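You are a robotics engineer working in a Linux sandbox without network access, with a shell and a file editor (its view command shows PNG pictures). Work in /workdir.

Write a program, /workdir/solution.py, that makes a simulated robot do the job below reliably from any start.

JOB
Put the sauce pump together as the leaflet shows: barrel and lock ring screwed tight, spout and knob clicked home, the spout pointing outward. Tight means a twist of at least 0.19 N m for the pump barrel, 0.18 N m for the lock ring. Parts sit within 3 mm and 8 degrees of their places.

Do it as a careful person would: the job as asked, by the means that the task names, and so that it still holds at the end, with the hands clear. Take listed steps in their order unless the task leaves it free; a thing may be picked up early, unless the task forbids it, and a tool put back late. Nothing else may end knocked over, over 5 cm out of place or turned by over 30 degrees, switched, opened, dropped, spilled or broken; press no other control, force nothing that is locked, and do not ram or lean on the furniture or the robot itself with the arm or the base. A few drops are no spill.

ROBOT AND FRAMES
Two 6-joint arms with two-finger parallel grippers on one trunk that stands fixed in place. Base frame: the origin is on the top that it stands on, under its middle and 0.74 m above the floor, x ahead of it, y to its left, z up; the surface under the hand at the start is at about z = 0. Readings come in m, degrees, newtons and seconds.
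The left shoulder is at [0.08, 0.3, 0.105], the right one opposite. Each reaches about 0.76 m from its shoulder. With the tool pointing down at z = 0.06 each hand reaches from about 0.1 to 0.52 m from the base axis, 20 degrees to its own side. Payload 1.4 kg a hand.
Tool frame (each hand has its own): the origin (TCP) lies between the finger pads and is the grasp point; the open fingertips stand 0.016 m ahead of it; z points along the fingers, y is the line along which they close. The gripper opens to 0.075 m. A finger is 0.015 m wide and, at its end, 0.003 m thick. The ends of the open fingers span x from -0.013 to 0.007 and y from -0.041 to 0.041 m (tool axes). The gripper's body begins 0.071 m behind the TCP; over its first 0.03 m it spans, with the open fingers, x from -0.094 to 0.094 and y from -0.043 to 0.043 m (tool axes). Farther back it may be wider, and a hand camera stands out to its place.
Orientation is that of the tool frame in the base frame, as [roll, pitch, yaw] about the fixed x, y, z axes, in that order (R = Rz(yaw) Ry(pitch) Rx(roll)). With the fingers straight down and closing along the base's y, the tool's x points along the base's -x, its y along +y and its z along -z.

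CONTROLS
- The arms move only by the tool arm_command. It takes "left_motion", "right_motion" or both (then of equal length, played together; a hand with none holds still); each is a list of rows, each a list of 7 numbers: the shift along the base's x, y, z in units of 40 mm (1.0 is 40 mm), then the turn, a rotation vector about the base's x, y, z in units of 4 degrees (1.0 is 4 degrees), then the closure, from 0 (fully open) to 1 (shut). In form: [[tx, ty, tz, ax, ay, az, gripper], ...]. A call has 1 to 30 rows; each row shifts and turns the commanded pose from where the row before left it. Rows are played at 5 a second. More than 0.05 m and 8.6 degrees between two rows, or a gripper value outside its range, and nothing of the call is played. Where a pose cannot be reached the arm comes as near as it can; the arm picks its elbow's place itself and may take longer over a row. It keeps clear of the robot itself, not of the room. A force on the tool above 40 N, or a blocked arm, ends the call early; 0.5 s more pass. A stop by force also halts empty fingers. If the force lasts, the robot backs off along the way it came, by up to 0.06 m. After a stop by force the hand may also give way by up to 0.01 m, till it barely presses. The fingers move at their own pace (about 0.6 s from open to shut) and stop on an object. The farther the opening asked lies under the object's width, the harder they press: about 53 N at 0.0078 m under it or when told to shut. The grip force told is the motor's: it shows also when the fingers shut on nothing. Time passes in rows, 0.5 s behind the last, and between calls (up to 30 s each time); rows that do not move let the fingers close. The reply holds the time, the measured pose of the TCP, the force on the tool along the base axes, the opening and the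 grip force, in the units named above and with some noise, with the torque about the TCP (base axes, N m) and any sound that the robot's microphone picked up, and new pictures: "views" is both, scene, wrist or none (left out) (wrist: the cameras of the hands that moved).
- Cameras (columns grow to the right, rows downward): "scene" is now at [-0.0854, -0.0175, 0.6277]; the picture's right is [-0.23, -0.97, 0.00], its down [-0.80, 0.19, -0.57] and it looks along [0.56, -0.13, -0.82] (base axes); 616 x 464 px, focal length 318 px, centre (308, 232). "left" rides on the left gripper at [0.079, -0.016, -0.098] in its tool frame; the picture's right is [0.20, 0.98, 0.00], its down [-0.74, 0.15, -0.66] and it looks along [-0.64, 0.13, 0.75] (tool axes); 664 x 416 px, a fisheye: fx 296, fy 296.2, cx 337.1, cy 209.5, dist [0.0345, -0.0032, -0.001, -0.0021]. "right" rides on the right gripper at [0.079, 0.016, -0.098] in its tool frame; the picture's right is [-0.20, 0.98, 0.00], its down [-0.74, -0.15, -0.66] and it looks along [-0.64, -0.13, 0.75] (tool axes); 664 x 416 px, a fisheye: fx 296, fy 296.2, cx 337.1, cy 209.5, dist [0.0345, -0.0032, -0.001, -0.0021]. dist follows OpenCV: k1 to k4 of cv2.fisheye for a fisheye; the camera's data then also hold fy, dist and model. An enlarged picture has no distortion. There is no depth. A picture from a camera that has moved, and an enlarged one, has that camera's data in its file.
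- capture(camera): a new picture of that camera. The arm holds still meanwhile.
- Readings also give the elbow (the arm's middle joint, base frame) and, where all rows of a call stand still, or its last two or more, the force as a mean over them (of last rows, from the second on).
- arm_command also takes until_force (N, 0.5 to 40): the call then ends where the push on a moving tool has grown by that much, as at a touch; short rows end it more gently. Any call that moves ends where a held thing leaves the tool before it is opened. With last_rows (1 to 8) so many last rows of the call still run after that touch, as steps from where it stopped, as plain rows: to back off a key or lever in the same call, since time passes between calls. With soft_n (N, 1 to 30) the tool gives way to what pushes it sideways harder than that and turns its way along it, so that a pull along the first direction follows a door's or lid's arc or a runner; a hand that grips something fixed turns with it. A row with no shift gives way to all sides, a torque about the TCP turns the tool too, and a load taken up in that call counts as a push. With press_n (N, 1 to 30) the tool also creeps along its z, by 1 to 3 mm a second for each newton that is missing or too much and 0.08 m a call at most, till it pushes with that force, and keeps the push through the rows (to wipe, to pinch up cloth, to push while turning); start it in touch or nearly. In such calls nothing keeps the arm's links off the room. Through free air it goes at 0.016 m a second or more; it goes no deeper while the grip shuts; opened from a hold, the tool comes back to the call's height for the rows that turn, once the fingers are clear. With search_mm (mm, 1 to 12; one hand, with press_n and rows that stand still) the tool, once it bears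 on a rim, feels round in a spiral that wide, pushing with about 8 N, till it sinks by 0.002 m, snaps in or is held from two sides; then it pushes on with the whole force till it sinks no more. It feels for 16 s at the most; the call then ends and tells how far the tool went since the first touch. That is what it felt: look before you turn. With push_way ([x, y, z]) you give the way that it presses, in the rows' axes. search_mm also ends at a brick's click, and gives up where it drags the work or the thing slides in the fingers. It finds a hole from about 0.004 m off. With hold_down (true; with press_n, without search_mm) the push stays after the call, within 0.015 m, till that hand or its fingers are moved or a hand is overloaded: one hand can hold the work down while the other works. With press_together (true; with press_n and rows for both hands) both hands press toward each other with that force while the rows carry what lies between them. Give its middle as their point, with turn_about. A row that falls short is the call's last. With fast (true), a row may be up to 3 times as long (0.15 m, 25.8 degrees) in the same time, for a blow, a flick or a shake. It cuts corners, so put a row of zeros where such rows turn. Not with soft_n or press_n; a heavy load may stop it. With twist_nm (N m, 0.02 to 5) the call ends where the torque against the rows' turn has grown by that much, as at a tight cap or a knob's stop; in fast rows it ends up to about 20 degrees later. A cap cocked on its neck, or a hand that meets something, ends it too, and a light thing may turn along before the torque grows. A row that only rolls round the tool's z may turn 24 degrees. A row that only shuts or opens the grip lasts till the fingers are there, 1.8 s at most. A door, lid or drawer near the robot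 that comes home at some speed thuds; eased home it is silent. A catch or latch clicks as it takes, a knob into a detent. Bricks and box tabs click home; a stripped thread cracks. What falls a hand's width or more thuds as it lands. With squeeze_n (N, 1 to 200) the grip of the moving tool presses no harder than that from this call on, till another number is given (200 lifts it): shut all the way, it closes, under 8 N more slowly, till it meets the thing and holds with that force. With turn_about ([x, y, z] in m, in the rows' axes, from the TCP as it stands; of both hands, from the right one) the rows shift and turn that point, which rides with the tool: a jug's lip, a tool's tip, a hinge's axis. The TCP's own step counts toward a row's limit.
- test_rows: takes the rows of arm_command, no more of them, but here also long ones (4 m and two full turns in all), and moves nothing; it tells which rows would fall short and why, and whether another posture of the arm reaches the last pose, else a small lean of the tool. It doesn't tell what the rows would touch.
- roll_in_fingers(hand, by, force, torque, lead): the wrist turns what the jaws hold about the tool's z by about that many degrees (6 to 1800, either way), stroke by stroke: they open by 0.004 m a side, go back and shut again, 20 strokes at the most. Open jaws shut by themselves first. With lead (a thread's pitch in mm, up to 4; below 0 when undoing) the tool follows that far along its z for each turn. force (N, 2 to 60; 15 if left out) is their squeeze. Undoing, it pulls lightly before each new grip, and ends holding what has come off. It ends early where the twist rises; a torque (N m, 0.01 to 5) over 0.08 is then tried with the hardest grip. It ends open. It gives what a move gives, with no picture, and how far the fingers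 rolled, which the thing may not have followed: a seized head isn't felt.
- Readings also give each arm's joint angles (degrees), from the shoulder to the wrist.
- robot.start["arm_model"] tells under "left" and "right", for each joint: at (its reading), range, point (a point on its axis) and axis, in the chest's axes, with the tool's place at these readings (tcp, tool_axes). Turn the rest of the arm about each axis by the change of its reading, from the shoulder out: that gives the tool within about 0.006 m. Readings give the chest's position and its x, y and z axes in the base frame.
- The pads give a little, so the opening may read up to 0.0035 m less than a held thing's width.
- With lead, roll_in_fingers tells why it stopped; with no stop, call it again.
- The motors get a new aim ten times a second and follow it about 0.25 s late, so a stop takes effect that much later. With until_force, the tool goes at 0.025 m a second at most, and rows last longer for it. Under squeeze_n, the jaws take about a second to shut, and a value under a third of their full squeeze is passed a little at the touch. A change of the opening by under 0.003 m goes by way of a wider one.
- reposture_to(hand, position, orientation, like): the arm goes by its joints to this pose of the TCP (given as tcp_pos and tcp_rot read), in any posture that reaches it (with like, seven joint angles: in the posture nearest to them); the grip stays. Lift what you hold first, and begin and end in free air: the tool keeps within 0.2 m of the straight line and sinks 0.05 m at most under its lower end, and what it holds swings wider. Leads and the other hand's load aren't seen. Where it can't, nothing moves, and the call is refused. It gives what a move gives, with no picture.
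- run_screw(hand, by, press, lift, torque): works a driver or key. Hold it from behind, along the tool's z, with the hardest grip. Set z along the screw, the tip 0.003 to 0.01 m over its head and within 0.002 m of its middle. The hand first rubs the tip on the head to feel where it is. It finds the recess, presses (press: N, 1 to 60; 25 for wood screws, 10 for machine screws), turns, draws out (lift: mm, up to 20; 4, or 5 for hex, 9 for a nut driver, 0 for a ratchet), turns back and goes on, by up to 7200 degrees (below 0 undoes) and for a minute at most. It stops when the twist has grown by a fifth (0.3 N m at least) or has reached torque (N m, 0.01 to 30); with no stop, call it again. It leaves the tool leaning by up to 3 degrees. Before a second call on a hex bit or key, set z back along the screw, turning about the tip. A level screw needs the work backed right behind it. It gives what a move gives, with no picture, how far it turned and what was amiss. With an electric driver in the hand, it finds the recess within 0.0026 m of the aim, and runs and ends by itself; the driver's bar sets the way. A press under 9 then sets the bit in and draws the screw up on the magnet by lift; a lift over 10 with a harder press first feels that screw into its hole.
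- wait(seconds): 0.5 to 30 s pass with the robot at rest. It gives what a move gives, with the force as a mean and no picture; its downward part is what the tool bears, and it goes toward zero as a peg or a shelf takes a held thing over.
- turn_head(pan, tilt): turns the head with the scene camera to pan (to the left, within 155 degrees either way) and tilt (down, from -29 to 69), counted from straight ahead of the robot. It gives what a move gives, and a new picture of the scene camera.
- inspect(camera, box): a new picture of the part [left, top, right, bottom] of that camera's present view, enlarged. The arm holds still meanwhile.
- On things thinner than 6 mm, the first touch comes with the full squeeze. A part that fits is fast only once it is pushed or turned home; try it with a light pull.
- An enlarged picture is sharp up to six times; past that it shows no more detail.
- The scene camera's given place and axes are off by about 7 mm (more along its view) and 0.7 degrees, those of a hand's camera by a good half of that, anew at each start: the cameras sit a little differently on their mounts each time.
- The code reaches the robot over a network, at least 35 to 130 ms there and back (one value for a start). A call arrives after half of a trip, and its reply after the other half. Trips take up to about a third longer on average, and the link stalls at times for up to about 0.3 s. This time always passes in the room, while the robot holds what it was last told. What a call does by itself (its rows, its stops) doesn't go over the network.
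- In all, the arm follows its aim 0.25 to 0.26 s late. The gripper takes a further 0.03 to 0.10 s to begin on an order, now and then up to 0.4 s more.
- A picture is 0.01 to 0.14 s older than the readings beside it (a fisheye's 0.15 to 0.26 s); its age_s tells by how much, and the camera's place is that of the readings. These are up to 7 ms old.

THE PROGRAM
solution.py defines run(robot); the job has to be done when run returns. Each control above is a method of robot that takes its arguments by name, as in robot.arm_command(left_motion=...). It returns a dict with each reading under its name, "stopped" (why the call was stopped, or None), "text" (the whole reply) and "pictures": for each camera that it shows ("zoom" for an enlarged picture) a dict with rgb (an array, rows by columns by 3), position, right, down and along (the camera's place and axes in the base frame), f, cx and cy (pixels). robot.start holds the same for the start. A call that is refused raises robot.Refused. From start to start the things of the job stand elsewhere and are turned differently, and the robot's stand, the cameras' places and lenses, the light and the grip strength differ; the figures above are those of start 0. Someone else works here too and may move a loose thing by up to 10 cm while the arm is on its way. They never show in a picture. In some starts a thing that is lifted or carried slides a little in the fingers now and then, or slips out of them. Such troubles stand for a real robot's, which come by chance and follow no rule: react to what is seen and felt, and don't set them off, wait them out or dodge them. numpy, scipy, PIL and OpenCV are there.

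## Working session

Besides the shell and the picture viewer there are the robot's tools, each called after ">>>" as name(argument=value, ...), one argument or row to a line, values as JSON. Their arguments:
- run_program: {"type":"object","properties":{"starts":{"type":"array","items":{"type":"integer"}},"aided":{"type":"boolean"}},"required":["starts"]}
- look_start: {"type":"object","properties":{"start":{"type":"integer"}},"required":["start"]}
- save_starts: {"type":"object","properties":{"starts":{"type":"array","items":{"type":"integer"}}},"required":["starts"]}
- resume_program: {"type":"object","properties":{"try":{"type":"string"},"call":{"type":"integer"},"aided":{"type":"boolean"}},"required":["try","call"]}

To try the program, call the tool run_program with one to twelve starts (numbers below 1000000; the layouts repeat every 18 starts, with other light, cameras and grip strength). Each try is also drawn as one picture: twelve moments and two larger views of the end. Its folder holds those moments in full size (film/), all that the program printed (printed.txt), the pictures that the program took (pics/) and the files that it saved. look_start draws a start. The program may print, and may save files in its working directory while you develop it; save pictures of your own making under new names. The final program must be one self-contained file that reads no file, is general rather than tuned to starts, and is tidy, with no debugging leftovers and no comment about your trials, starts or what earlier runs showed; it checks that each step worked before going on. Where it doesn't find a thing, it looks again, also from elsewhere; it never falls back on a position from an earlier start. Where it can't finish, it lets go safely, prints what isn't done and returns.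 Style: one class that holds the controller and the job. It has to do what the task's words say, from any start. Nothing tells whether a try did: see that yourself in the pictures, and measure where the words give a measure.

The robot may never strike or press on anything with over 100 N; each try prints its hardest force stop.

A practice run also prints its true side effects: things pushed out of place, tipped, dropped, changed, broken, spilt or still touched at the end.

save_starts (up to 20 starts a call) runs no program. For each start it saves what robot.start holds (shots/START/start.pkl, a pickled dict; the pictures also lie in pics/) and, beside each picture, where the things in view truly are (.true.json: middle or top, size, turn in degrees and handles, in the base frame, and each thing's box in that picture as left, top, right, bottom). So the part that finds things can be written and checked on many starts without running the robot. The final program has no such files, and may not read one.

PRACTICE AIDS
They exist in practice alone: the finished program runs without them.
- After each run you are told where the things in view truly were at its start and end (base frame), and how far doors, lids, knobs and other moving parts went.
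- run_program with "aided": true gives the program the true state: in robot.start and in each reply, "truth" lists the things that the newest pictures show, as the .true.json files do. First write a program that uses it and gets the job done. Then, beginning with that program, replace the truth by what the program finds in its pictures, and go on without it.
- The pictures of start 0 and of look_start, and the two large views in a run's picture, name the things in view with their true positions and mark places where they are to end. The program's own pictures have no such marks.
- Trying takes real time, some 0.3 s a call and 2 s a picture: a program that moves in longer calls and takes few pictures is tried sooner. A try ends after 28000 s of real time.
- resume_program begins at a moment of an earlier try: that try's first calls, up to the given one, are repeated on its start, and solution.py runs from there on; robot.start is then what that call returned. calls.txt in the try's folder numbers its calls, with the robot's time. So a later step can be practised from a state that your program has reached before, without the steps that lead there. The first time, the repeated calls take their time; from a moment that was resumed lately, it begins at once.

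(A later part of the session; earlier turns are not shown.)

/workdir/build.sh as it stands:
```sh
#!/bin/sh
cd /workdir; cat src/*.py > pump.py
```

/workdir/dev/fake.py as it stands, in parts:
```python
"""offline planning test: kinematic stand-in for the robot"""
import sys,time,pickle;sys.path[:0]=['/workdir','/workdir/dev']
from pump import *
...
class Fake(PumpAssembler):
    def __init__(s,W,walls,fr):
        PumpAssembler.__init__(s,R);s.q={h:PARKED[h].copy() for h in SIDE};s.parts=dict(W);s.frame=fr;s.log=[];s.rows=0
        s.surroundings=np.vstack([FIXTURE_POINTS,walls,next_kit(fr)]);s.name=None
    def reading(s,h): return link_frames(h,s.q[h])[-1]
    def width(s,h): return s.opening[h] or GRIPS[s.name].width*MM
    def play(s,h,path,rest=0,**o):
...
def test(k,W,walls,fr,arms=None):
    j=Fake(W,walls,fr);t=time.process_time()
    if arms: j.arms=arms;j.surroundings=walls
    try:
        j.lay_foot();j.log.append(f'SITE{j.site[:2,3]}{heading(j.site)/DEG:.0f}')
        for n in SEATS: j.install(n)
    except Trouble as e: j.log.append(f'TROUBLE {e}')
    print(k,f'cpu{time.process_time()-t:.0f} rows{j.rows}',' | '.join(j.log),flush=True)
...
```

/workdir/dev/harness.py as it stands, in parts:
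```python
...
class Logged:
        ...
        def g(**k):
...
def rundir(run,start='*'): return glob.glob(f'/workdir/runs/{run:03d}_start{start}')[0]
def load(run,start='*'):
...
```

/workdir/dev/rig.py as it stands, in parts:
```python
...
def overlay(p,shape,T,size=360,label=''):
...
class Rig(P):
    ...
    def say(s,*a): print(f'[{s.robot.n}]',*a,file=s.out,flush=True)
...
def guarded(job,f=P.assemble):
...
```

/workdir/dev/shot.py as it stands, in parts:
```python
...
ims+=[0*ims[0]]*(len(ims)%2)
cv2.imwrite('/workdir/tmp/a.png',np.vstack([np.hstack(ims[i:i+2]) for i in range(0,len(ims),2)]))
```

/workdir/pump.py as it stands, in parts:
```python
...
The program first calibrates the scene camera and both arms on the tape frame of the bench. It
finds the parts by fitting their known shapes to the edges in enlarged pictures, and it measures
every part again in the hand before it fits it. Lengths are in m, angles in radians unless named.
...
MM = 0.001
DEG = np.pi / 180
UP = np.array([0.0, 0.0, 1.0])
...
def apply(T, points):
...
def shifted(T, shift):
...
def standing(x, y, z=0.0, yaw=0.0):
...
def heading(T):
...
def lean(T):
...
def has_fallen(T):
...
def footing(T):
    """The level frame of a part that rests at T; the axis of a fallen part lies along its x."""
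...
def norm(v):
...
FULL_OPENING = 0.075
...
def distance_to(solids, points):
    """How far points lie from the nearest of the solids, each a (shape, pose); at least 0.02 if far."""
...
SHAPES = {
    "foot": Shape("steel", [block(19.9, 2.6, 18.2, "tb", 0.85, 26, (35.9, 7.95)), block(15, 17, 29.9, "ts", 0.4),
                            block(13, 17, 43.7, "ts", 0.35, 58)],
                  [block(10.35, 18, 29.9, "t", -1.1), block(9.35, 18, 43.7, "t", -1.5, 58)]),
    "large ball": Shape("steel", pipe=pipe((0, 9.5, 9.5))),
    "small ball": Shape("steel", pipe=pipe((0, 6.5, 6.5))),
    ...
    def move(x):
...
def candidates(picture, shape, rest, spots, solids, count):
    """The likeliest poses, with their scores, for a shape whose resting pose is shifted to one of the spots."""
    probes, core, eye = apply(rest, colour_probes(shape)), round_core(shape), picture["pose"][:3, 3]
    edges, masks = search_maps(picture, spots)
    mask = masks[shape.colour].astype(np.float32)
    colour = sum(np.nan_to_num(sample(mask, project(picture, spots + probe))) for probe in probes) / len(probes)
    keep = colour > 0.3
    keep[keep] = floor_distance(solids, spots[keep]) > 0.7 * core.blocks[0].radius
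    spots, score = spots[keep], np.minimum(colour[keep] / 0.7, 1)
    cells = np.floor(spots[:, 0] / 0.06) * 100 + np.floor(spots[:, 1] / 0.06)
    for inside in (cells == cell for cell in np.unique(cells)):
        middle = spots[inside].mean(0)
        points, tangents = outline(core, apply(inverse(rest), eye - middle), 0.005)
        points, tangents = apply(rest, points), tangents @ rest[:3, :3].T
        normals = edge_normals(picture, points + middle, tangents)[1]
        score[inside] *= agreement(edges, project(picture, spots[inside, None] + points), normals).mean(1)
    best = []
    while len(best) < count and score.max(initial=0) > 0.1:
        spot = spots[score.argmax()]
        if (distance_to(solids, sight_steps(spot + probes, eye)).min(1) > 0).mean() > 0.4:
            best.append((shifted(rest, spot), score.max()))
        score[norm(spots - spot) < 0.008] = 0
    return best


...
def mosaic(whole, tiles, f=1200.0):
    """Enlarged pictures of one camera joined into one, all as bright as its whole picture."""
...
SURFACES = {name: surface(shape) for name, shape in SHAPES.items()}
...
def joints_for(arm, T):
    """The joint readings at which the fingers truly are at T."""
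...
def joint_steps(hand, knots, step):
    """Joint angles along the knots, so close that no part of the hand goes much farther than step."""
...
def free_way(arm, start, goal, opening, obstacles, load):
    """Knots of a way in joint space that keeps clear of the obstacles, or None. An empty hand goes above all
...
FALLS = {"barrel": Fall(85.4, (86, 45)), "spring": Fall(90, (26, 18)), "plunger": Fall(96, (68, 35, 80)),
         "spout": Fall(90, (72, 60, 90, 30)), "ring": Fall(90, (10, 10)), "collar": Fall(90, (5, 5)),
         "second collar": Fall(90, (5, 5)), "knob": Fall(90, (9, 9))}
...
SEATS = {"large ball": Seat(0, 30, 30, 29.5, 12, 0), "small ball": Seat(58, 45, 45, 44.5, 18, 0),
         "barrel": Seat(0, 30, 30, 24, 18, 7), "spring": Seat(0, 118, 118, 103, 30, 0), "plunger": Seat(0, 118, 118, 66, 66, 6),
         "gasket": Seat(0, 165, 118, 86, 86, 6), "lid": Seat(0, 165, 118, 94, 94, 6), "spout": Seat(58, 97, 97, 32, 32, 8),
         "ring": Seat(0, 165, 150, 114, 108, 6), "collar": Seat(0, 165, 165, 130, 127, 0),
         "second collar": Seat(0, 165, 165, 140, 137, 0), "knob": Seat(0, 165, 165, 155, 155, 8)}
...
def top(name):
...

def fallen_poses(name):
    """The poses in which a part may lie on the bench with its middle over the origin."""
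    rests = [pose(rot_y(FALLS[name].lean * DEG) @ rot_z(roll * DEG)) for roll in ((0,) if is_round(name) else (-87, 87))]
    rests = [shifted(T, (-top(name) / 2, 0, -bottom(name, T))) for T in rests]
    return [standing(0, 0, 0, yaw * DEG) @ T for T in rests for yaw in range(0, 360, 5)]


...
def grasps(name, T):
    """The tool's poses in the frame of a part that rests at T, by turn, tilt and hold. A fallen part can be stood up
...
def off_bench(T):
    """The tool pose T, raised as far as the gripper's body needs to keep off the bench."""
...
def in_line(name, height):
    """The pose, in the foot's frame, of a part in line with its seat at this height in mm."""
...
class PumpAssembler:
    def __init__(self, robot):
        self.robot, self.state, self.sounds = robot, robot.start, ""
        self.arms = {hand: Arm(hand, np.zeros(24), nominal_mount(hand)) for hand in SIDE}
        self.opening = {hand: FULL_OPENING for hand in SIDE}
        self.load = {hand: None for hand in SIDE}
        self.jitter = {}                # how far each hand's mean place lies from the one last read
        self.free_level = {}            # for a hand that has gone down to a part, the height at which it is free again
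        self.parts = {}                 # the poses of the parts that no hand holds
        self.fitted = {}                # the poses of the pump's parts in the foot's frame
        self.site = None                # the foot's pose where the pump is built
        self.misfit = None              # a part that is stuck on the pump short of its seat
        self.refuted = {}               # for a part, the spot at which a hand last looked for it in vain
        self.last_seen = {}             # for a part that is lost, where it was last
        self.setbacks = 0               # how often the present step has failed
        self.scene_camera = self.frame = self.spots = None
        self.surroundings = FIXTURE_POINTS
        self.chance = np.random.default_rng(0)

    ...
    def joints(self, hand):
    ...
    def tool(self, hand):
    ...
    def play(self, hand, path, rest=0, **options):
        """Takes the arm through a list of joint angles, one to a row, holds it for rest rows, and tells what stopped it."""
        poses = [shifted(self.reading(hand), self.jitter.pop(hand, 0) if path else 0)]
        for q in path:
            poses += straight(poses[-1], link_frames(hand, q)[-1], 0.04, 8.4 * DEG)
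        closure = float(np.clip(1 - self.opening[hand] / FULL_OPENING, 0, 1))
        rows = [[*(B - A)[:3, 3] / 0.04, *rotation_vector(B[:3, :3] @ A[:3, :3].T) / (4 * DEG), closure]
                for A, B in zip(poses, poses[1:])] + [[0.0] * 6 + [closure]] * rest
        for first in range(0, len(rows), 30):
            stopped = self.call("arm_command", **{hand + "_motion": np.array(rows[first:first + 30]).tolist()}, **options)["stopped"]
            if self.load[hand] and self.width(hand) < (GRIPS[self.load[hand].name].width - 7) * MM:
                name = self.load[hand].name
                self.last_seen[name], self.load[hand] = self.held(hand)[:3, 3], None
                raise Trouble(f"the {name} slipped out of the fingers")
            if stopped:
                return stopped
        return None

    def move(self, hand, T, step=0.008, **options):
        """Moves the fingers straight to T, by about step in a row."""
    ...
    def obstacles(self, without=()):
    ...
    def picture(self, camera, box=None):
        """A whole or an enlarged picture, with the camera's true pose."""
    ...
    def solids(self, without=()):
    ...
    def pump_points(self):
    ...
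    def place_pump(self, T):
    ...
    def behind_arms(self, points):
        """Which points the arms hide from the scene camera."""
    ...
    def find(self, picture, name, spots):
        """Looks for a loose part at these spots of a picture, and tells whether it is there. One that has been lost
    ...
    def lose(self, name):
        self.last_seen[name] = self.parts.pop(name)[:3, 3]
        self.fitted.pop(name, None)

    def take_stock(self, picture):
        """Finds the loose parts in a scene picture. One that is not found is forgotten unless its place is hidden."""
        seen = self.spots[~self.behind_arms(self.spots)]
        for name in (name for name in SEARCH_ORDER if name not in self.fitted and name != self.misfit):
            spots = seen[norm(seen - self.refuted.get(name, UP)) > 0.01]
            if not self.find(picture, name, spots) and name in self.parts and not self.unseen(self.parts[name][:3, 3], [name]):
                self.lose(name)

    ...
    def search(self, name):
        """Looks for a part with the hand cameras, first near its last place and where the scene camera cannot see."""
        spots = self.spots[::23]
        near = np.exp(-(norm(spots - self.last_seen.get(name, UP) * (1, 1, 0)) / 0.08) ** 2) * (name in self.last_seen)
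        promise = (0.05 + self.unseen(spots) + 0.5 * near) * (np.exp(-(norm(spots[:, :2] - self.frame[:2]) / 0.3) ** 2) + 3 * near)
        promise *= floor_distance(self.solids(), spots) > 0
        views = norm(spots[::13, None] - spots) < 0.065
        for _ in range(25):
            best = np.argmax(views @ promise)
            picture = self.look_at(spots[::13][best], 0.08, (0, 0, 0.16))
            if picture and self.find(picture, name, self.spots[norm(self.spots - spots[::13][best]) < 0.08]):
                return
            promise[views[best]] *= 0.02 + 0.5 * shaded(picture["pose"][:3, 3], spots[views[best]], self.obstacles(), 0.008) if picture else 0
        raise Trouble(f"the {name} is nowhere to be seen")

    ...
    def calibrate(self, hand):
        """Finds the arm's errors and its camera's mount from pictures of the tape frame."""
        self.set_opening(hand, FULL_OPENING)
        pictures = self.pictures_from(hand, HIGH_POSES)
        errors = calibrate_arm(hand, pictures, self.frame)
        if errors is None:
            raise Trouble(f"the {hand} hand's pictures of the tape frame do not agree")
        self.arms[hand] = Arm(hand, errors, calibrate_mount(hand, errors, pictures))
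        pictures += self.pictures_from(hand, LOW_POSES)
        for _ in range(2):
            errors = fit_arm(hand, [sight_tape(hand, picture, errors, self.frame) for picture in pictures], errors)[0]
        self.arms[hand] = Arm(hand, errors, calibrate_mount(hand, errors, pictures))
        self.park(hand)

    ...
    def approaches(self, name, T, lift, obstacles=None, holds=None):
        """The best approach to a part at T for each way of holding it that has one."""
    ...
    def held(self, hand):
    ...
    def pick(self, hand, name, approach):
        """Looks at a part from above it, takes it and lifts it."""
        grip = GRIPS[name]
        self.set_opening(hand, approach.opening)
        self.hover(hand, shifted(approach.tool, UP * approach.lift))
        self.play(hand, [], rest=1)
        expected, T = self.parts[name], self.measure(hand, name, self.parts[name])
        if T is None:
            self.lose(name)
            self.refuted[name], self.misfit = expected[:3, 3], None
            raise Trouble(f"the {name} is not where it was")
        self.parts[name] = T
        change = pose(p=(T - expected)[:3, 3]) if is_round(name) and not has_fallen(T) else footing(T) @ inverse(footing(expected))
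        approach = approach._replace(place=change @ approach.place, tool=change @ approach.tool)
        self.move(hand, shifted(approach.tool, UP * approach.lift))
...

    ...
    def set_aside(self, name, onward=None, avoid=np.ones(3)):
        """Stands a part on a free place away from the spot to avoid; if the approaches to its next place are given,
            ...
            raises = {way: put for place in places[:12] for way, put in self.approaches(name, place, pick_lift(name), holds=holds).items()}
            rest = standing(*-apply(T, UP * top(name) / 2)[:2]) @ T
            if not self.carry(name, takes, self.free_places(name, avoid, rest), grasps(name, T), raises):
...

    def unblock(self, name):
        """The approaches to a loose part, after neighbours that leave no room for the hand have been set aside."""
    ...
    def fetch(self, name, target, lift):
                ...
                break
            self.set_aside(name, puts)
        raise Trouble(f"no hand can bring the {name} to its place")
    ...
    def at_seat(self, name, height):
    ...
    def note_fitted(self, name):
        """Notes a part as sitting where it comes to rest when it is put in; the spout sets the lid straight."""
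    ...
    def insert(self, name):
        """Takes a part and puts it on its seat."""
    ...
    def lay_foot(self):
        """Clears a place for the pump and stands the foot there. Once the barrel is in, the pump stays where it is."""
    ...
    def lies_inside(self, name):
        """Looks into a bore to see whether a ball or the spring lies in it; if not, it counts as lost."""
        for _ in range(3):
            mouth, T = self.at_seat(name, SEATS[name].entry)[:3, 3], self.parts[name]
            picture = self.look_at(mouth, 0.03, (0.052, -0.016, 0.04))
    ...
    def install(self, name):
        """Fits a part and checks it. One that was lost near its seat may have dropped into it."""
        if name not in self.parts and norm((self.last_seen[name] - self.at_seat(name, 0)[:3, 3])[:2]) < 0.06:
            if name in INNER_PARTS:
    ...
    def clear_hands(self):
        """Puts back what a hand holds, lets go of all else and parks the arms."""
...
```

```bash
cd /workdir && cat > dev/t_fallen.py <<'E'
"""offline: can fallen parts be got back?"""
import sys,copy;sys.path[:0]=['/workdir','/workdir/dev']
from fake import *
from harness import rundir
names=sys.argv[1].split(',');count=int(sys.argv[2])
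for k in sys.argv[3:]:
    st=pickle.load(open(rundir(*map(int,k.split('/')))+'/cp_large_ball.pkl','rb'))[1]
    rng=np.random.default_rng(int(k.split('/')[1]))
    for name in names:
      for i in range(count):
        j=Fake(st['parts'],st['surroundings'],st['frame']);j.arms=st['arms'];j.surroundings=st['surroundings'];j.site=st['site'];j.fitted={'foot':np.eye(4)}
        for n in list(SEATS)[:list(SEATS).index(name)]:
            j.note_fitted(n);j.fitted[n]=in_line(n,SEATS[n].home)
        j.place_pump(j.site);src=j.parts.pop(name)[:3,3]*(1,1,0);goal=j.at_seat(name,0)[:3,3]
        tree=cKDTree(j.obstacles());rests=fallen_poses(name) if name in FALLS and (name in('barrel','spring','plunger','spout') or i%2) else [standing(0,0,0,a) for a in np.arange(6.3)]
        while True:
            p=src+(goal-src)*max(0,rng.uniform(-.5,1))+rng.normal(size=3)*(.04,.04,0);T=shifted(rests[rng.integers(len(rests))],p)
            pts=apply(T,SURFACES[name])
            if tree.query(pts)[0].min()>.005 and distance_to(j.solids(),pts).min()>0 and norm(st['spots']-p).min()<.003 and pts[:,0].max()<st['spots'][:,0].max(): break
        j.parts[name]=T;j.setbacks=1;t=time.process_time();res='ok'
        for a in range(2):
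            try: j.lay_foot();j.insert(name);res='ok';break
            except Trouble as e:
                res='FAIL';j.log.append(f'TROUBLE {e}');j.setbacks+=1
                try: j.clear_hands()
                except Trouble: pass
        print(res,k,name,i,(p*1e3).round()[:2],round(heading(footing(T))/DEG),'fallen' if has_fallen(T) else '',f'pumpgap {cKDTree(j.pump_points()[:,:2]).query(pts[:,:2])[0].min()*1e3:.0f} cpu{time.process_time()-t:.0f}',' | '.join(j.log),flush=True)
E
(timeout 560 python3 dev/t_fallen.py barrel,spring,plunger,spout 1 39/101 39/102 39/103 39/105 39/106 39/107 > tmp/f1.txt 2>&1 &); timeout 560 python3 dev/t_fallen.py barrel,spring,plunger,spout 1 39/108 39/109 39/110 39/111 39/100 39/104 > tmp/f2.txt 2>&1; cat tmp/f1.txt tmp/f2.txt | cut -c1-280 | head -60
```

```text
ok 39/101 barrel 0 [470. 289.] -165 fallen pumpgap 351 cpu3 barrel:l32/2.5 ASIDE[0.3  0.12]t53/2.0 | barrel:l15/2.3>2.8
ok 39/101 spring 0 [235.  32.] 125 fallen pumpgap 50 cpu23 spring:l0/2.0 ASIDE[0.3  0.13]t0/2.6 | spring:l40/1.7 ASIDE[0.3  0.12]t50/0.7 | spring:r15/2.9>2.4
ok 39/101 plunger 0 [ 92. 183.] 15 fallen pumpgap 141 cpu2 plunger:l32/1.1 ASIDE[0.3  0.12]t64/2.2 | plunger:l15/2.8>2.1
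FAIL 39/101 spout 0 [ 431. -170.] -30 fallen pumpgap 181 cpu11 spout:r0/2.6 ASIDE[ 0.36 -0.09]t0/2.5 | spout:r0/2.5 ASIDE[ 0.36 -0.09]t0/2.2 | TROUBLE there is no place to which the spout can be moved | spout:r15/2.6 ASIDE[ 0.36 -0.09]t15/2.8 | spout:r0/2.6 ASIDE[ 0.36 -0.06]t0/2
ok 39/102 barrel 0 [364. 217.] -115 fallen pumpgap 93 cpu3 barrel:l32/1.6 ASIDE[0.39 0.12]t53/1.9 | barrel:l30/2.8>2.8
ok 39/102 spring 0 [ 274. -183.] -10 fallen pumpgap 154 cpu3 spring:r32/2.0 ASIDE[ 0.3  -0.15]t58/0.7 | spring:l15/2.3>2.3
ok 39/102 plunger 0 [273. 223.] 115 fallen pumpgap 75 cpu3 plunger:l32/1.0 ASIDE[0.36 0.15]t64/2.6 | plunger:l15/2.5>2.1
ok 39/102 spout 0 [ 395. -146.] -20 fallen pumpgap 102 cpu11 spout:r15/2.2 ASIDE[0.4  0.03]t15/1.9 | spout:l24/1.9 ASIDE[ 0.4  -0.07]t66/1.6 | spout:r28/2.0>2.7
ok 39/103 barrel 0 [110. 146.] -55 fallen pumpgap 98 cpu4 foot:r0/2.0 ASIDE[0.28 0.  ]t0/2.4 | barrel:r40/2.5 ASIDE[0.21 0.18]t45/0.7 | barrel:l10/2.9>1.7
FAIL 39/103 spring 0 [358. 126.] 5 fallen pumpgap 66 cpu1 TROUBLE no hand gets at the spring | TROUBLE no hand gets at the spring
ok 39/103 plunger 0 [435. 211.] -15 fallen pumpgap 146 cpu20 plunger:l0/2.0 ASIDE[0.35 0.17]t0/2.2 | plunger:l32/2.0 ASIDE[0.33 0.18]t64/2.0 | plunger:l30/2.9>2.9
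ok 39/103 spout 0 [ 437. -199.] 105 fallen pumpgap 208 cpu2 spout:r32/0.3 ASIDE[ 0.38 -0.21]t58/1.7 | spout:r38/1.8>2.5
ok 39/105 barrel 0 [215. 145.] 170 fallen pumpgap 61 cpu4 foot:l15/2.5 ASIDE[ 0.2  -0.02]t15/2.8 | barrel:l40/2.4 ASIDE[0.33 0.21]t45/2.2 | barrel:l10/2.5>2.4
ok 39/105 spring 0 [284. 143.] 140 fallen pumpgap 66 cpu3 spring:l24/2.8 ASIDE[0.33 0.12]t66/1.0 | spring:r20/2.1>2.5
ok 39/105 plunger 0 [356. 129.] -75 fallen pumpgap 116 cpu3 plunger:r32/1.7 ASIDE[0.36 0.12]t64/2.0 | plunger:l20/2.8>1.9
ok 39/105 spout 0 [ 380. -176.] 150 fallen pumpgap 114 cpu2 spout:r40/1.9 ASIDE[ 0.36 -0.34]t50/1.9 | spout:r38/2.4>2.3
ok 39/106 barrel 0 [376.  78.] 115 fallen pumpgap 114 cpu3 barrel:l40/2.3 ASIDE[0.33 0.09]t45/1.8 | barrel:l10/2.8>2.6
ok 39/106 spring 0 [187. 278.] -130 fallen pumpgap 215 cpu4 spring:r40/1.7 ASIDE[0.33 0.15]t50/0.5 | spring:l15/2.8>2.1
ok 39/106 plunger 0 [229. 107.] -110 fallen pumpgap 20 cpu3 plunger:r40/1.9 ASIDE[0.3  0.12]t56/1.5 | plunger:l20/2.4>2.6
ok 39/106 spout 0 [311. -98.] -120 fallen pumpgap 12 cpu2 spout:r40/0.8 | !limit spout [-12.06  34.83  78.86  87.25 -47.83  62.9 ] ASIDE[ 0.42 -0.19]t50/1.1 | spout:r28/2.9 | !limit spout [-12.04  34.31  74.19  87.79 -47.84  62.93]>2.6
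ok 39/107 barrel 0 [237.  84.] -165 fallen pumpgap 6 cpu5 barrel:r32/1.8 ASIDE[0.27 0.18]t53/2.6 | barrel:l15/2.4>2.7
ok 39/107 spring 0 [295.  83.] -110 fallen pumpgap 10 cpu22 spring:l15/2.5 ASIDE[0.31 0.11]t15/1.9 | spring:l24/1.5 ASIDE[0.3  0.12]t66/0.9 | spring:r15/2.5>2.4
ok 39/107 plunger 0 [341.   8.] 35 fallen pumpgap 8 cpu3 plunger:l24/1.5 ASIDE[ 0.21 -0.12]t72/1.2 | plunger:r20/3.0>2.3
ok 39/107 spout 0 [537. -98.] 45 fallen pumpgap 202 cpu4 spout:r15/2.8 ASIDE[ 0.23 -0.17]t15/1.6 | spout:r32/1.6 | !limit spout [ 48.85  34.83  69.9   89.48  55.73 104.59] ASIDE[ 0.42 -0.12]t58/0.1 | spout:r28/2.4 | !limit spout [ 48.8   35.27  61.69  91.05  55.74 104.49]>2.2
ok 39/108 barrel 0 [225. 128.] 150 fallen pumpgap 13 cpu3 barrel:l32/2.2 ASIDE[0.3  0.12]t53/2.2 | barrel:l15/2.9>2.9
ok 39/108 spring 0 [116. -90.] 110 fallen pumpgap 75 cpu24 spring:r15/2.2 ASIDE[ 0.32 -0.22]t15/1.9 | spring:r32/2.5 ASIDE[ 0.33 -0.21]t58/0.9 | spring:r20/2.5>2.3
ok 39/108 plunger 0 [261. -16.] 125 fallen pumpgap 22 cpu20 plunger:r0/2.2 ASIDE[ 0.22 -0.22]t0/2.8 | plunger:r32/2.4 ASIDE[ 0.15 -0.12]t64/1.8 | plunger:l15/2.9>2.0
ok 39/108 spout 0 [345. -28.] -175 fallen pumpgap 59 cpu2 spout:l40/1.1 ASIDE[ 0.38 -0.13]t50/2.1 | spout:l42/2.2>2.0
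ok 39/109 barrel 0 [331. 501.] -145 fallen pumpgap 465 cpu3 barrel:l32/2.7 ASIDE[0.21 0.21]t53/1.6 | barrel:l10/2.8>2.3
FAIL 39/109 spring 0 [ 89. -48.] -65 fallen pumpgap 19 cpu1 TROUBLE no hand gets at the spring | TROUBLE no hand gets at the spring
ok 39/109 plunger 0 [218.  33.] 70 fallen pumpgap 18 cpu3 plunger:l40/2.1 ASIDE[ 0.24 -0.15]t56/0.7 | plunger:r15/2.6>1.7
ok 39/109 spout 0 [219.  59.] 110 fallen pumpgap 31 cpu2 spout:l40/0.8 ASIDE[0.38 0.01]t50/1.9 | spout:r38/0.7>2.2
ok 39/110 barrel 0 [184. 162.] -55 fallen pumpgap 11 cpu3 barrel:r40/0.6 ASIDE[0.3  0.15]t45/1.9 | barrel:l15/2.8>2.8
ok 39/110 spring 0 [ 169. -124.] -135 fallen pumpgap 92 cpu4 spring:r24/2.6 ASIDE[ 0.27 -0.12]t66/0.9 | spring:l15/2.4>2.4
ok 39/110 plunger 0 [252. 103.] -80 fallen pumpgap 40 cpu2 plunger:r40/1.4 ASIDE[0.27 0.15]t56/2.0 | plunger:r20/2.5>2.3
ok 39/110 spout 0 [192. 175.] 10 fallen pumpgap 24 cpu2 spout:l24/2.5 ASIDE[ 0.38 -0.21]t66/2.5 | spout:r28/2.6>2.7
ok 39/111 barrel 0 [ 47. 148.] -50 fallen pumpgap 107 cpu4 barrel:r32/1.4 ASIDE[0.27 0.12]t53/2.2 | barrel:l15/2.8>2.4
ok 39/111 spring 0 [190.  70.] 175 fallen pumpgap 43 cpu3 spring:r40/2.2 ASIDE[0.27 0.12]t50/0.3 | spring:l20/2.9>2.2
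ok 39/111 plunger 0 [256. 431.] -105 fallen pumpgap 379 cpu3 plunger:l40/1.8 ASIDE[0.3 0. ]t56/2.0 | plunger:l20/2.9>2.5
ok 39/111 spout 0 [268. -36.] 125 fallen pumpgap 50 cpu2 spout:r24/-0.1 ASIDE[ 0.4  -0.14]t66/2.0 | spout:r13/2.5>1.0
ok 39/100 barrel 0 [274. 161.] -10 fallen pumpgap 63 cpu20 foot:l0/2.8 ASIDE[0.16 0.06]t0/2.1 | barrel:l0/2.9 ASIDE[0.26 0.15]t0/2.6 | barrel:l24/1.6 ASIDE[0.33 0.18]t61/1.8 | barrel:l10/2.6>2.1
ok 39/100 spring 0 [353. 243.] 50 fallen pumpgap 168 cpu4 spring:l24/1.9 ASIDE[0.3  0.15]t66/0.4 | spring:l10/2.4>2.2
ok 39/100 plunger 0 [261. 235.] 140 fallen pumpgap 103 cpu17 plunger:l0/2.9 ASIDE[0.3  0.16]t0/1.9 | plunger:l32/2.3 ASIDE[0.33 0.18]t64/1.9 | plunger:l20/2.5>2.4
ok 39/100 spout 0 [327. -62.] -35 fallen pumpgap 95 cpu2 spout:r24/1.9 | !limit spout [ 61.51  19.04 104.81  83.98  64.21 116.66] | !limit spout [ 61.5   18.48 103.74  85.57  64.22 116.63] ASIDE[ 0.33 -0.16]t66/0.9 | spout:r28/2.1 | !limit spout [ 61.37  16.04  94.3   91.74  64.2
ok 39/104 barrel 0 [265.  22.] 135 fallen pumpgap 21 cpu20 barrel:r0/2.1 ASIDE[ 0.42 -0.19]t0/2.5 | barrel:r24/1.9 ASIDE[ 0.42 -0.24]t61/1.1 | barrel:r15/2.5>2.4
ok 39/104 spring 0 [252.  -9.] -55 fallen pumpgap 6 cpu5 spring:r24/1.1 ASIDE[0.3  0.15]t66/1.0 | spring:r20/2.8>2.3
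ok 39/104 plunger 0 [143. 398.] -65 fallen pumpgap 349 cpu3 plunger:l32/2.5 ASIDE[0.27 0.15]t64/1.4 | plunger:r20/2.9>2.4
ok 39/104 spout 0 [ 387. -161.] -5 fallen pumpgap 93 cpu7 spout:r0/2.9 ASIDE[0.27 0.11]t0/2.0 | spout:r40/1.7 ASIDE[ 0.39 -0.1 ]t50/1.4 | spout:l38/1.9>2.1
```

```bash
cd /workdir && python3 - <<'E'
import sys;sys.path.insert(0,'dev')
from pump import *
for n in FALLS:
    T=fallen_poses(n)[0]
    print(n,{k:round((off_bench(h)-h)[2,3]*1e3) for k,h in grasps(n,T).items() if not k[2]})
E
python3 - <<'E'
import sys;sys.path[:0]=['/workdir','/workdir/dev']
from fake import *
from harness import rundir
st=pickle.load(open(rundir(39,103)+'/cp_large_ball.pkl','rb'))[1]
print({k:(v[:2,3]*1e3).round().tolist()+[round(heading(v)/DEG)] for k,v in st['parts'].items()})
E
```

```text
barrel {(180, 50, 0): 0, (180, 58, 0): 0, (180, 66, 0): 0, (0, 58, 0): 0, (0, 66, 0): 0}
spring {(180, 50, 0): 9, (180, 58, 0): 24, (180, 66, 0): 38, (0, 58, 0): 21, (0, 66, 0): 39}
plunger {(180, 50, 0): 0, (180, 58, 0): 0, (180, 66, 0): 5, (0, 58, 0): 0, (0, 66, 0): 10}
spout {(180, 50, 0): 0, (180, 58, 0): 0, (180, 66, 0): 0, (0, 58, 0): 0, (0, 66, 0): 0}
ring {(180, 50, 0): 25, (180, 58, 0): 40, (180, 66, 0): 54, (0, 58, 0): 37, (0, 66, 0): 55}
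collar {(180, 50, 0): 29, (180, 58, 0): 44, (180, 66, 0): 59, (0, 58, 0): 41, (0, 66, 0): 59}
second collar {(180, 50, 0): 29, (180, 58, 0): 44, (180, 66, 0): 59, (0, 58, 0): 41, (0, 66, 0): 59}
knob {(180, 50, 0): 26, (180, 58, 0): 41, (180, 66, 0): 55, (0, 58, 0): 38, (0, 66, 0): 56}
{'lid': [445.0, 16.0, 122], 'stand': [379.0, -212.0, -10], 'spout': [378.0, -211.0, -11], 'barrel': [138.0, 170.0, 0], 'plunger': [355.0, 212.0, 0], 'gasket': [273.0, -94.0, 0], 'knob': [157.0, 18.0, 0], 'ring': [427.0, -87.0, 0], 'collar': [223.0, -311.0, 0], 'second collar': [431.0, -317.0, 0], 'spring': [450.0, 200.0, 73], 'large ball': [335.0, -119.0, 0], 'small ball': [209.0, -7.0, 0], 'foot': [260.0, 61.0, 110]}
```

```bash
cd /workdir && python3 - <<'E'
import sys;sys.path.insert(0,'dev');from ed import *
sub(H,'''        for _ in range(2):
            takes, puts = self.unblock(name), self.approaches(name, target, lift)''','''        for _ in range(3):
            takes, puts = self.unblock(name), self.approaches(name, target, lift)''')
sub(H,'self.set_aside(name, puts)','self.set_aside(name, None if has_fallen(self.parts[name]) else puts)')
E
./build.sh; cat > dev/t_find.py <<'E'
"""offline: find a lost part in the mosaic taken after call n: run start checkpoint n name"""
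import sys,time;sys.path[:0]=['/workdir','/workdir/dev']
import pump
from pump import *
from harness import *
from rig import overlay
np.set_printoptions(precision=1,suppress=True)
run,start,cp,n,name=int(sys.argv[1]),int(sys.argv[2]),sys.argv[3],int(sys.argv[4]),sys.argv[5]
L=load(run,start);st=pickle.load(open(L['dir']+f'/cp_{cp}.pkl','rb'))[1]
es=[e for e in L['log'] if e['n']>n and e['reply']['pictures']];i=next(i for i,e in enumerate(es) if e['name']=='capture' and e['args']['camera']=='scene');es=es[i:i+13]
ps=[dict(picture(L,e),pose=st['scene_camera']) for e in es];m=mosaic(ps[0],ps[1:])
class R: start=es[0]['state'];Refused=KeyError
j=PumpAssembler(R);j.__dict__.update(st);j.state=es[0]['state'];x=L['extra'][es[0]['n']];j.parts=dict(x['parts']);j.fitted=x['fitted']
j.last_seen[name]=np.array(eval(sys.argv[6]))*MM
real=pump.find_resting;ims=[]
def spy(*a):
    t=time.process_time();T,sc=real(*a);print(len(a[2]),len(a)>4,round(sc,2),None if T is None else (T[:3,3]*1e3,round(heading(footing(T))/DEG),round(lean(T)/DEG)),round(time.process_time()-t,1))
    if T is not None: ims.append(overlay(m,SHAPES[name],T))
    return T,sc
pump.find_resting=spy
rc=pump.candidates;al=[]
def spy2(*a):
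    r=rc(*a);al.extend(r);return r
pump.candidates=spy2
print(j.find(m,name,j.spots[~j.behind_arms(j.spots)]))
for T,s in sorted(al,key=lambda g:-g[1])[:10]: print(round(s,2),apply(T,UP*top(name)/2)*1e3,round(heading(footing(T))/DEG),round(lean(T)/DEG))
cv2.imwrite('/workdir/tmp/a.png',np.hstack(ims)[...,::-1])
E
python3 dev/t_find.py 40 202 barrel 220 barrel "(286,58,69)"
```

```text
121170 False 0.35 (array([ 414.1, -111.2,    0. ]), 0, 0) 4.6
30000 True 0.43 (array([ 311.1, -167.7,   19.5]), 76, 85) 29.2
8940 False 0.19 (array([205.5,  -4.8,  17.9]), 0, 7) 1.0
False
0.34 [ 322.  -122.1   23.3] 75 85
0.32 [ 414.  -110.    47.2] 0 0
0.28 [ 324.  -122.1   23.3] 80 85
0.27 [160.  178.   47.2] 0 0
0.25 [324.  -49.9  23.3] -105 85
0.25 [324.  -49.9  23.3] -100 85
0.24 [326.1 -51.9  23.3] -110 85
0.23 [ 203.8 -120.    23.3] 0 85
0.23 [430.1 -48.   23.3] 170 85
0.22 [242.1 228.1  23.3] -155 85
```

```bash
cd /workdir && python3 - <<'E'
import sys;sys.path.insert(0,'dev');from ed import *
sub(V,'> 0.7 * core.blocks[0].radius','> (0 if has_fallen(rest) else 0.7 * core.blocks[0].radius)')
sub(C,"self.refuted = {}               # for a part, the spot at which a hand last looked for it in vain","self.refuted = {name: [UP] for name in SHAPES}      # the spots at which a hand has looked for a part in vain")
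sub(C,"spots = seen[norm(seen - self.refuted.get(name, UP)) > 0.01]","spots = seen[cKDTree(self.refuted[name]).query(seen)[0] > 0.01]")
sub(C,"self.last_seen[name] = self.parts.pop(name)[:3, 3]","self.last_seen[name] = spot_under(name, self.parts.pop(name))")
sub(C,"self.last_seen[name], self.load[hand] = self.held(hand)[:3, 3], None","self.last_seen[name], self.load[hand] = spot_under(name, self.held(hand)), None")
sub(C,"self.last_seen.get(name, UP) * (1, 1, 0)) / 0.08) ** 2) * (name in self.last_seen)","self.last_seen.get(name, UP)) / 0.08) ** 2)")
sub(H,"            self.refuted[name], self.misfit = expected[:3, 3], None\n","            self.refuted[name].append(self.last_seen[name])\n            self.misfit = None\n")
sub(P,'def fallen_poses','''def spot_under(name, T):
    return apply(T, UP * top(name) / 2) * (1, 1, 0)


def fallen_poses''')
sub(H,"rest = standing(*-apply(T, UP * top(name) / 2)[:2]) @ T","rest = shifted(T, -spot_under(name, T))")
sub(J,"norm((self.last_seen[name] - self.at_seat(name, 0)[:3, 3])[:2]) < 0.06","norm(self.last_seen[name] - spot_under(name, self.at_seat(name, 0))) < 0.06")
sub('dev/t_find.py',"np.array(eval(sys.argv[6]))*MM","np.array(eval(sys.argv[6]))*MM*(1,1,0)")
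E
./build.sh; python3 dev/t_find.py 40 202 barrel 220 barrel "(286,58,69)"
```

```text
121170 False 0.35 (array([ 414.1, -111.2,    0. ]), 0, 0) 3.9
30000 True 0.62 (array([358.5, -11.2,  19.6]), -109, 85) 30.1
8940 False 0.19 (array([205.5,  -4.8,  17.9]), 0, 7) 1.2
True
0.45 [342.1 -55.9  23.3] -110 85
0.34 [ 322.  -122.1   23.3] 75 85
0.32 [ 414.  -110.    47.2] 0 0
0.3 [340.  -53.9  23.3] -105 85
0.28 [ 324.  -122.1   23.3] 80 85
0.27 [160.  178.   47.2] 0 0
0.25 [344.1 -55.9  23.3] -115 85
0.25 [ 368.1 -108.1   23.3] 155 85
0.24 [ 370.1 -104.1   23.3] 160 85
0.24 [324.  -49.9  23.3] -100 85
```

```bash
cd /workdir && cat > dev/drops.py <<'E'
import sys; sys.path.insert(0,'/workdir/dev')
from rig import *
class DropRig(Rig):
    """lets some parts fall on the way, to practise getting them back"""
    WEIGHTS={'barrel':1.5,'plunger':4,'spout':4,'spring':2,'ring':1.5,'knob':1.5,'collar':1,'second collar':.7,'gasket':1.5,'lid':.7,'large ball':.7,'small ball':.7}
    COUNT=4
    def plan(s):
        s.luck=np.random.default_rng(int(np.asarray(s.robot.start['pictures']['scene']['rgb'],np.int64).sum()))
        w=np.array(list(s.WEIGHTS.values()));s.todrop=set(s.luck.choice(list(s.WEIGHTS),s.COUNT,False,w/w.sum()).tolist());s.say('PLAN DROP',s.todrop)
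    def travel(s,hand,goal):
        l=s.load[hand]
        if not l or l.name not in s.todrop: return Rig.travel(s,hand,goal)
        s.todrop.discard(l.name);k=None
        if l.name in('ring','knob','collar','second collar','gasket','spring') and s.luck.uniform()<.6:
            base,x=('lid',s.luck.uniform(35,95)) if 'lid' not in s.fitted and s.luck.uniform()<.6 else ('stand',s.luck.uniform(-140,-45))
            T=standing(*apply(s.parts[base],np.array([x,s.luck.uniform(-35,35),0])*MM)[:2],.035)
            a=[a for w,a in s.approaches(l.name,T,.02).items() if w.hand==hand and abs(w.tilt-180+lean(l.source.tool)/DEG)<3]
            if a: goal=joints_for(s.arms[hand],a[0].tool);k=999;s.say('ONTO',base)
        way=free_way(s.arms[hand],s.joints(hand),goal,s.opening[hand],s.obstacles(),l)
        path=joint_steps(hand,way,0.025);k=k or int(s.luck.uniform(0,.8)**1.5*len(path))
        s.free_level.pop(hand,None)
        if k: s.play(hand,path[:k])
        T=s.held(hand);s.say(f'DROP {l.name} from {T[:3,3]*1e3}')
        s.load[hand]=None;s.opening[hand]=min(s.width(hand)+.012,FULL_OPENING);s.play(hand,path[k:k+3],rest=1)
        if k==999: s.move(hand,shifted(s.tool(hand),UP*.03))
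        s.load[hand]=l;s.opening[hand]=0;s.play(hand,[],rest=3)
        s.say('NOT DROPPED');Rig.travel(s,hand,goal)
def run(robot):
    j=DropRig(robot);j.plan();guarded(j)
E
cp dev/drops.py solution.py; python3 dev/fake.py 39/109 | cut -c1-100
```

```text
39/109 cpu28 rows3130 foot:r0/1.8 ASIDE[0.24 0.03]t0/2.7 | foot:l0/2.7 ASIDE[ 0.16 -0.06]t0/2.9 | SI
```

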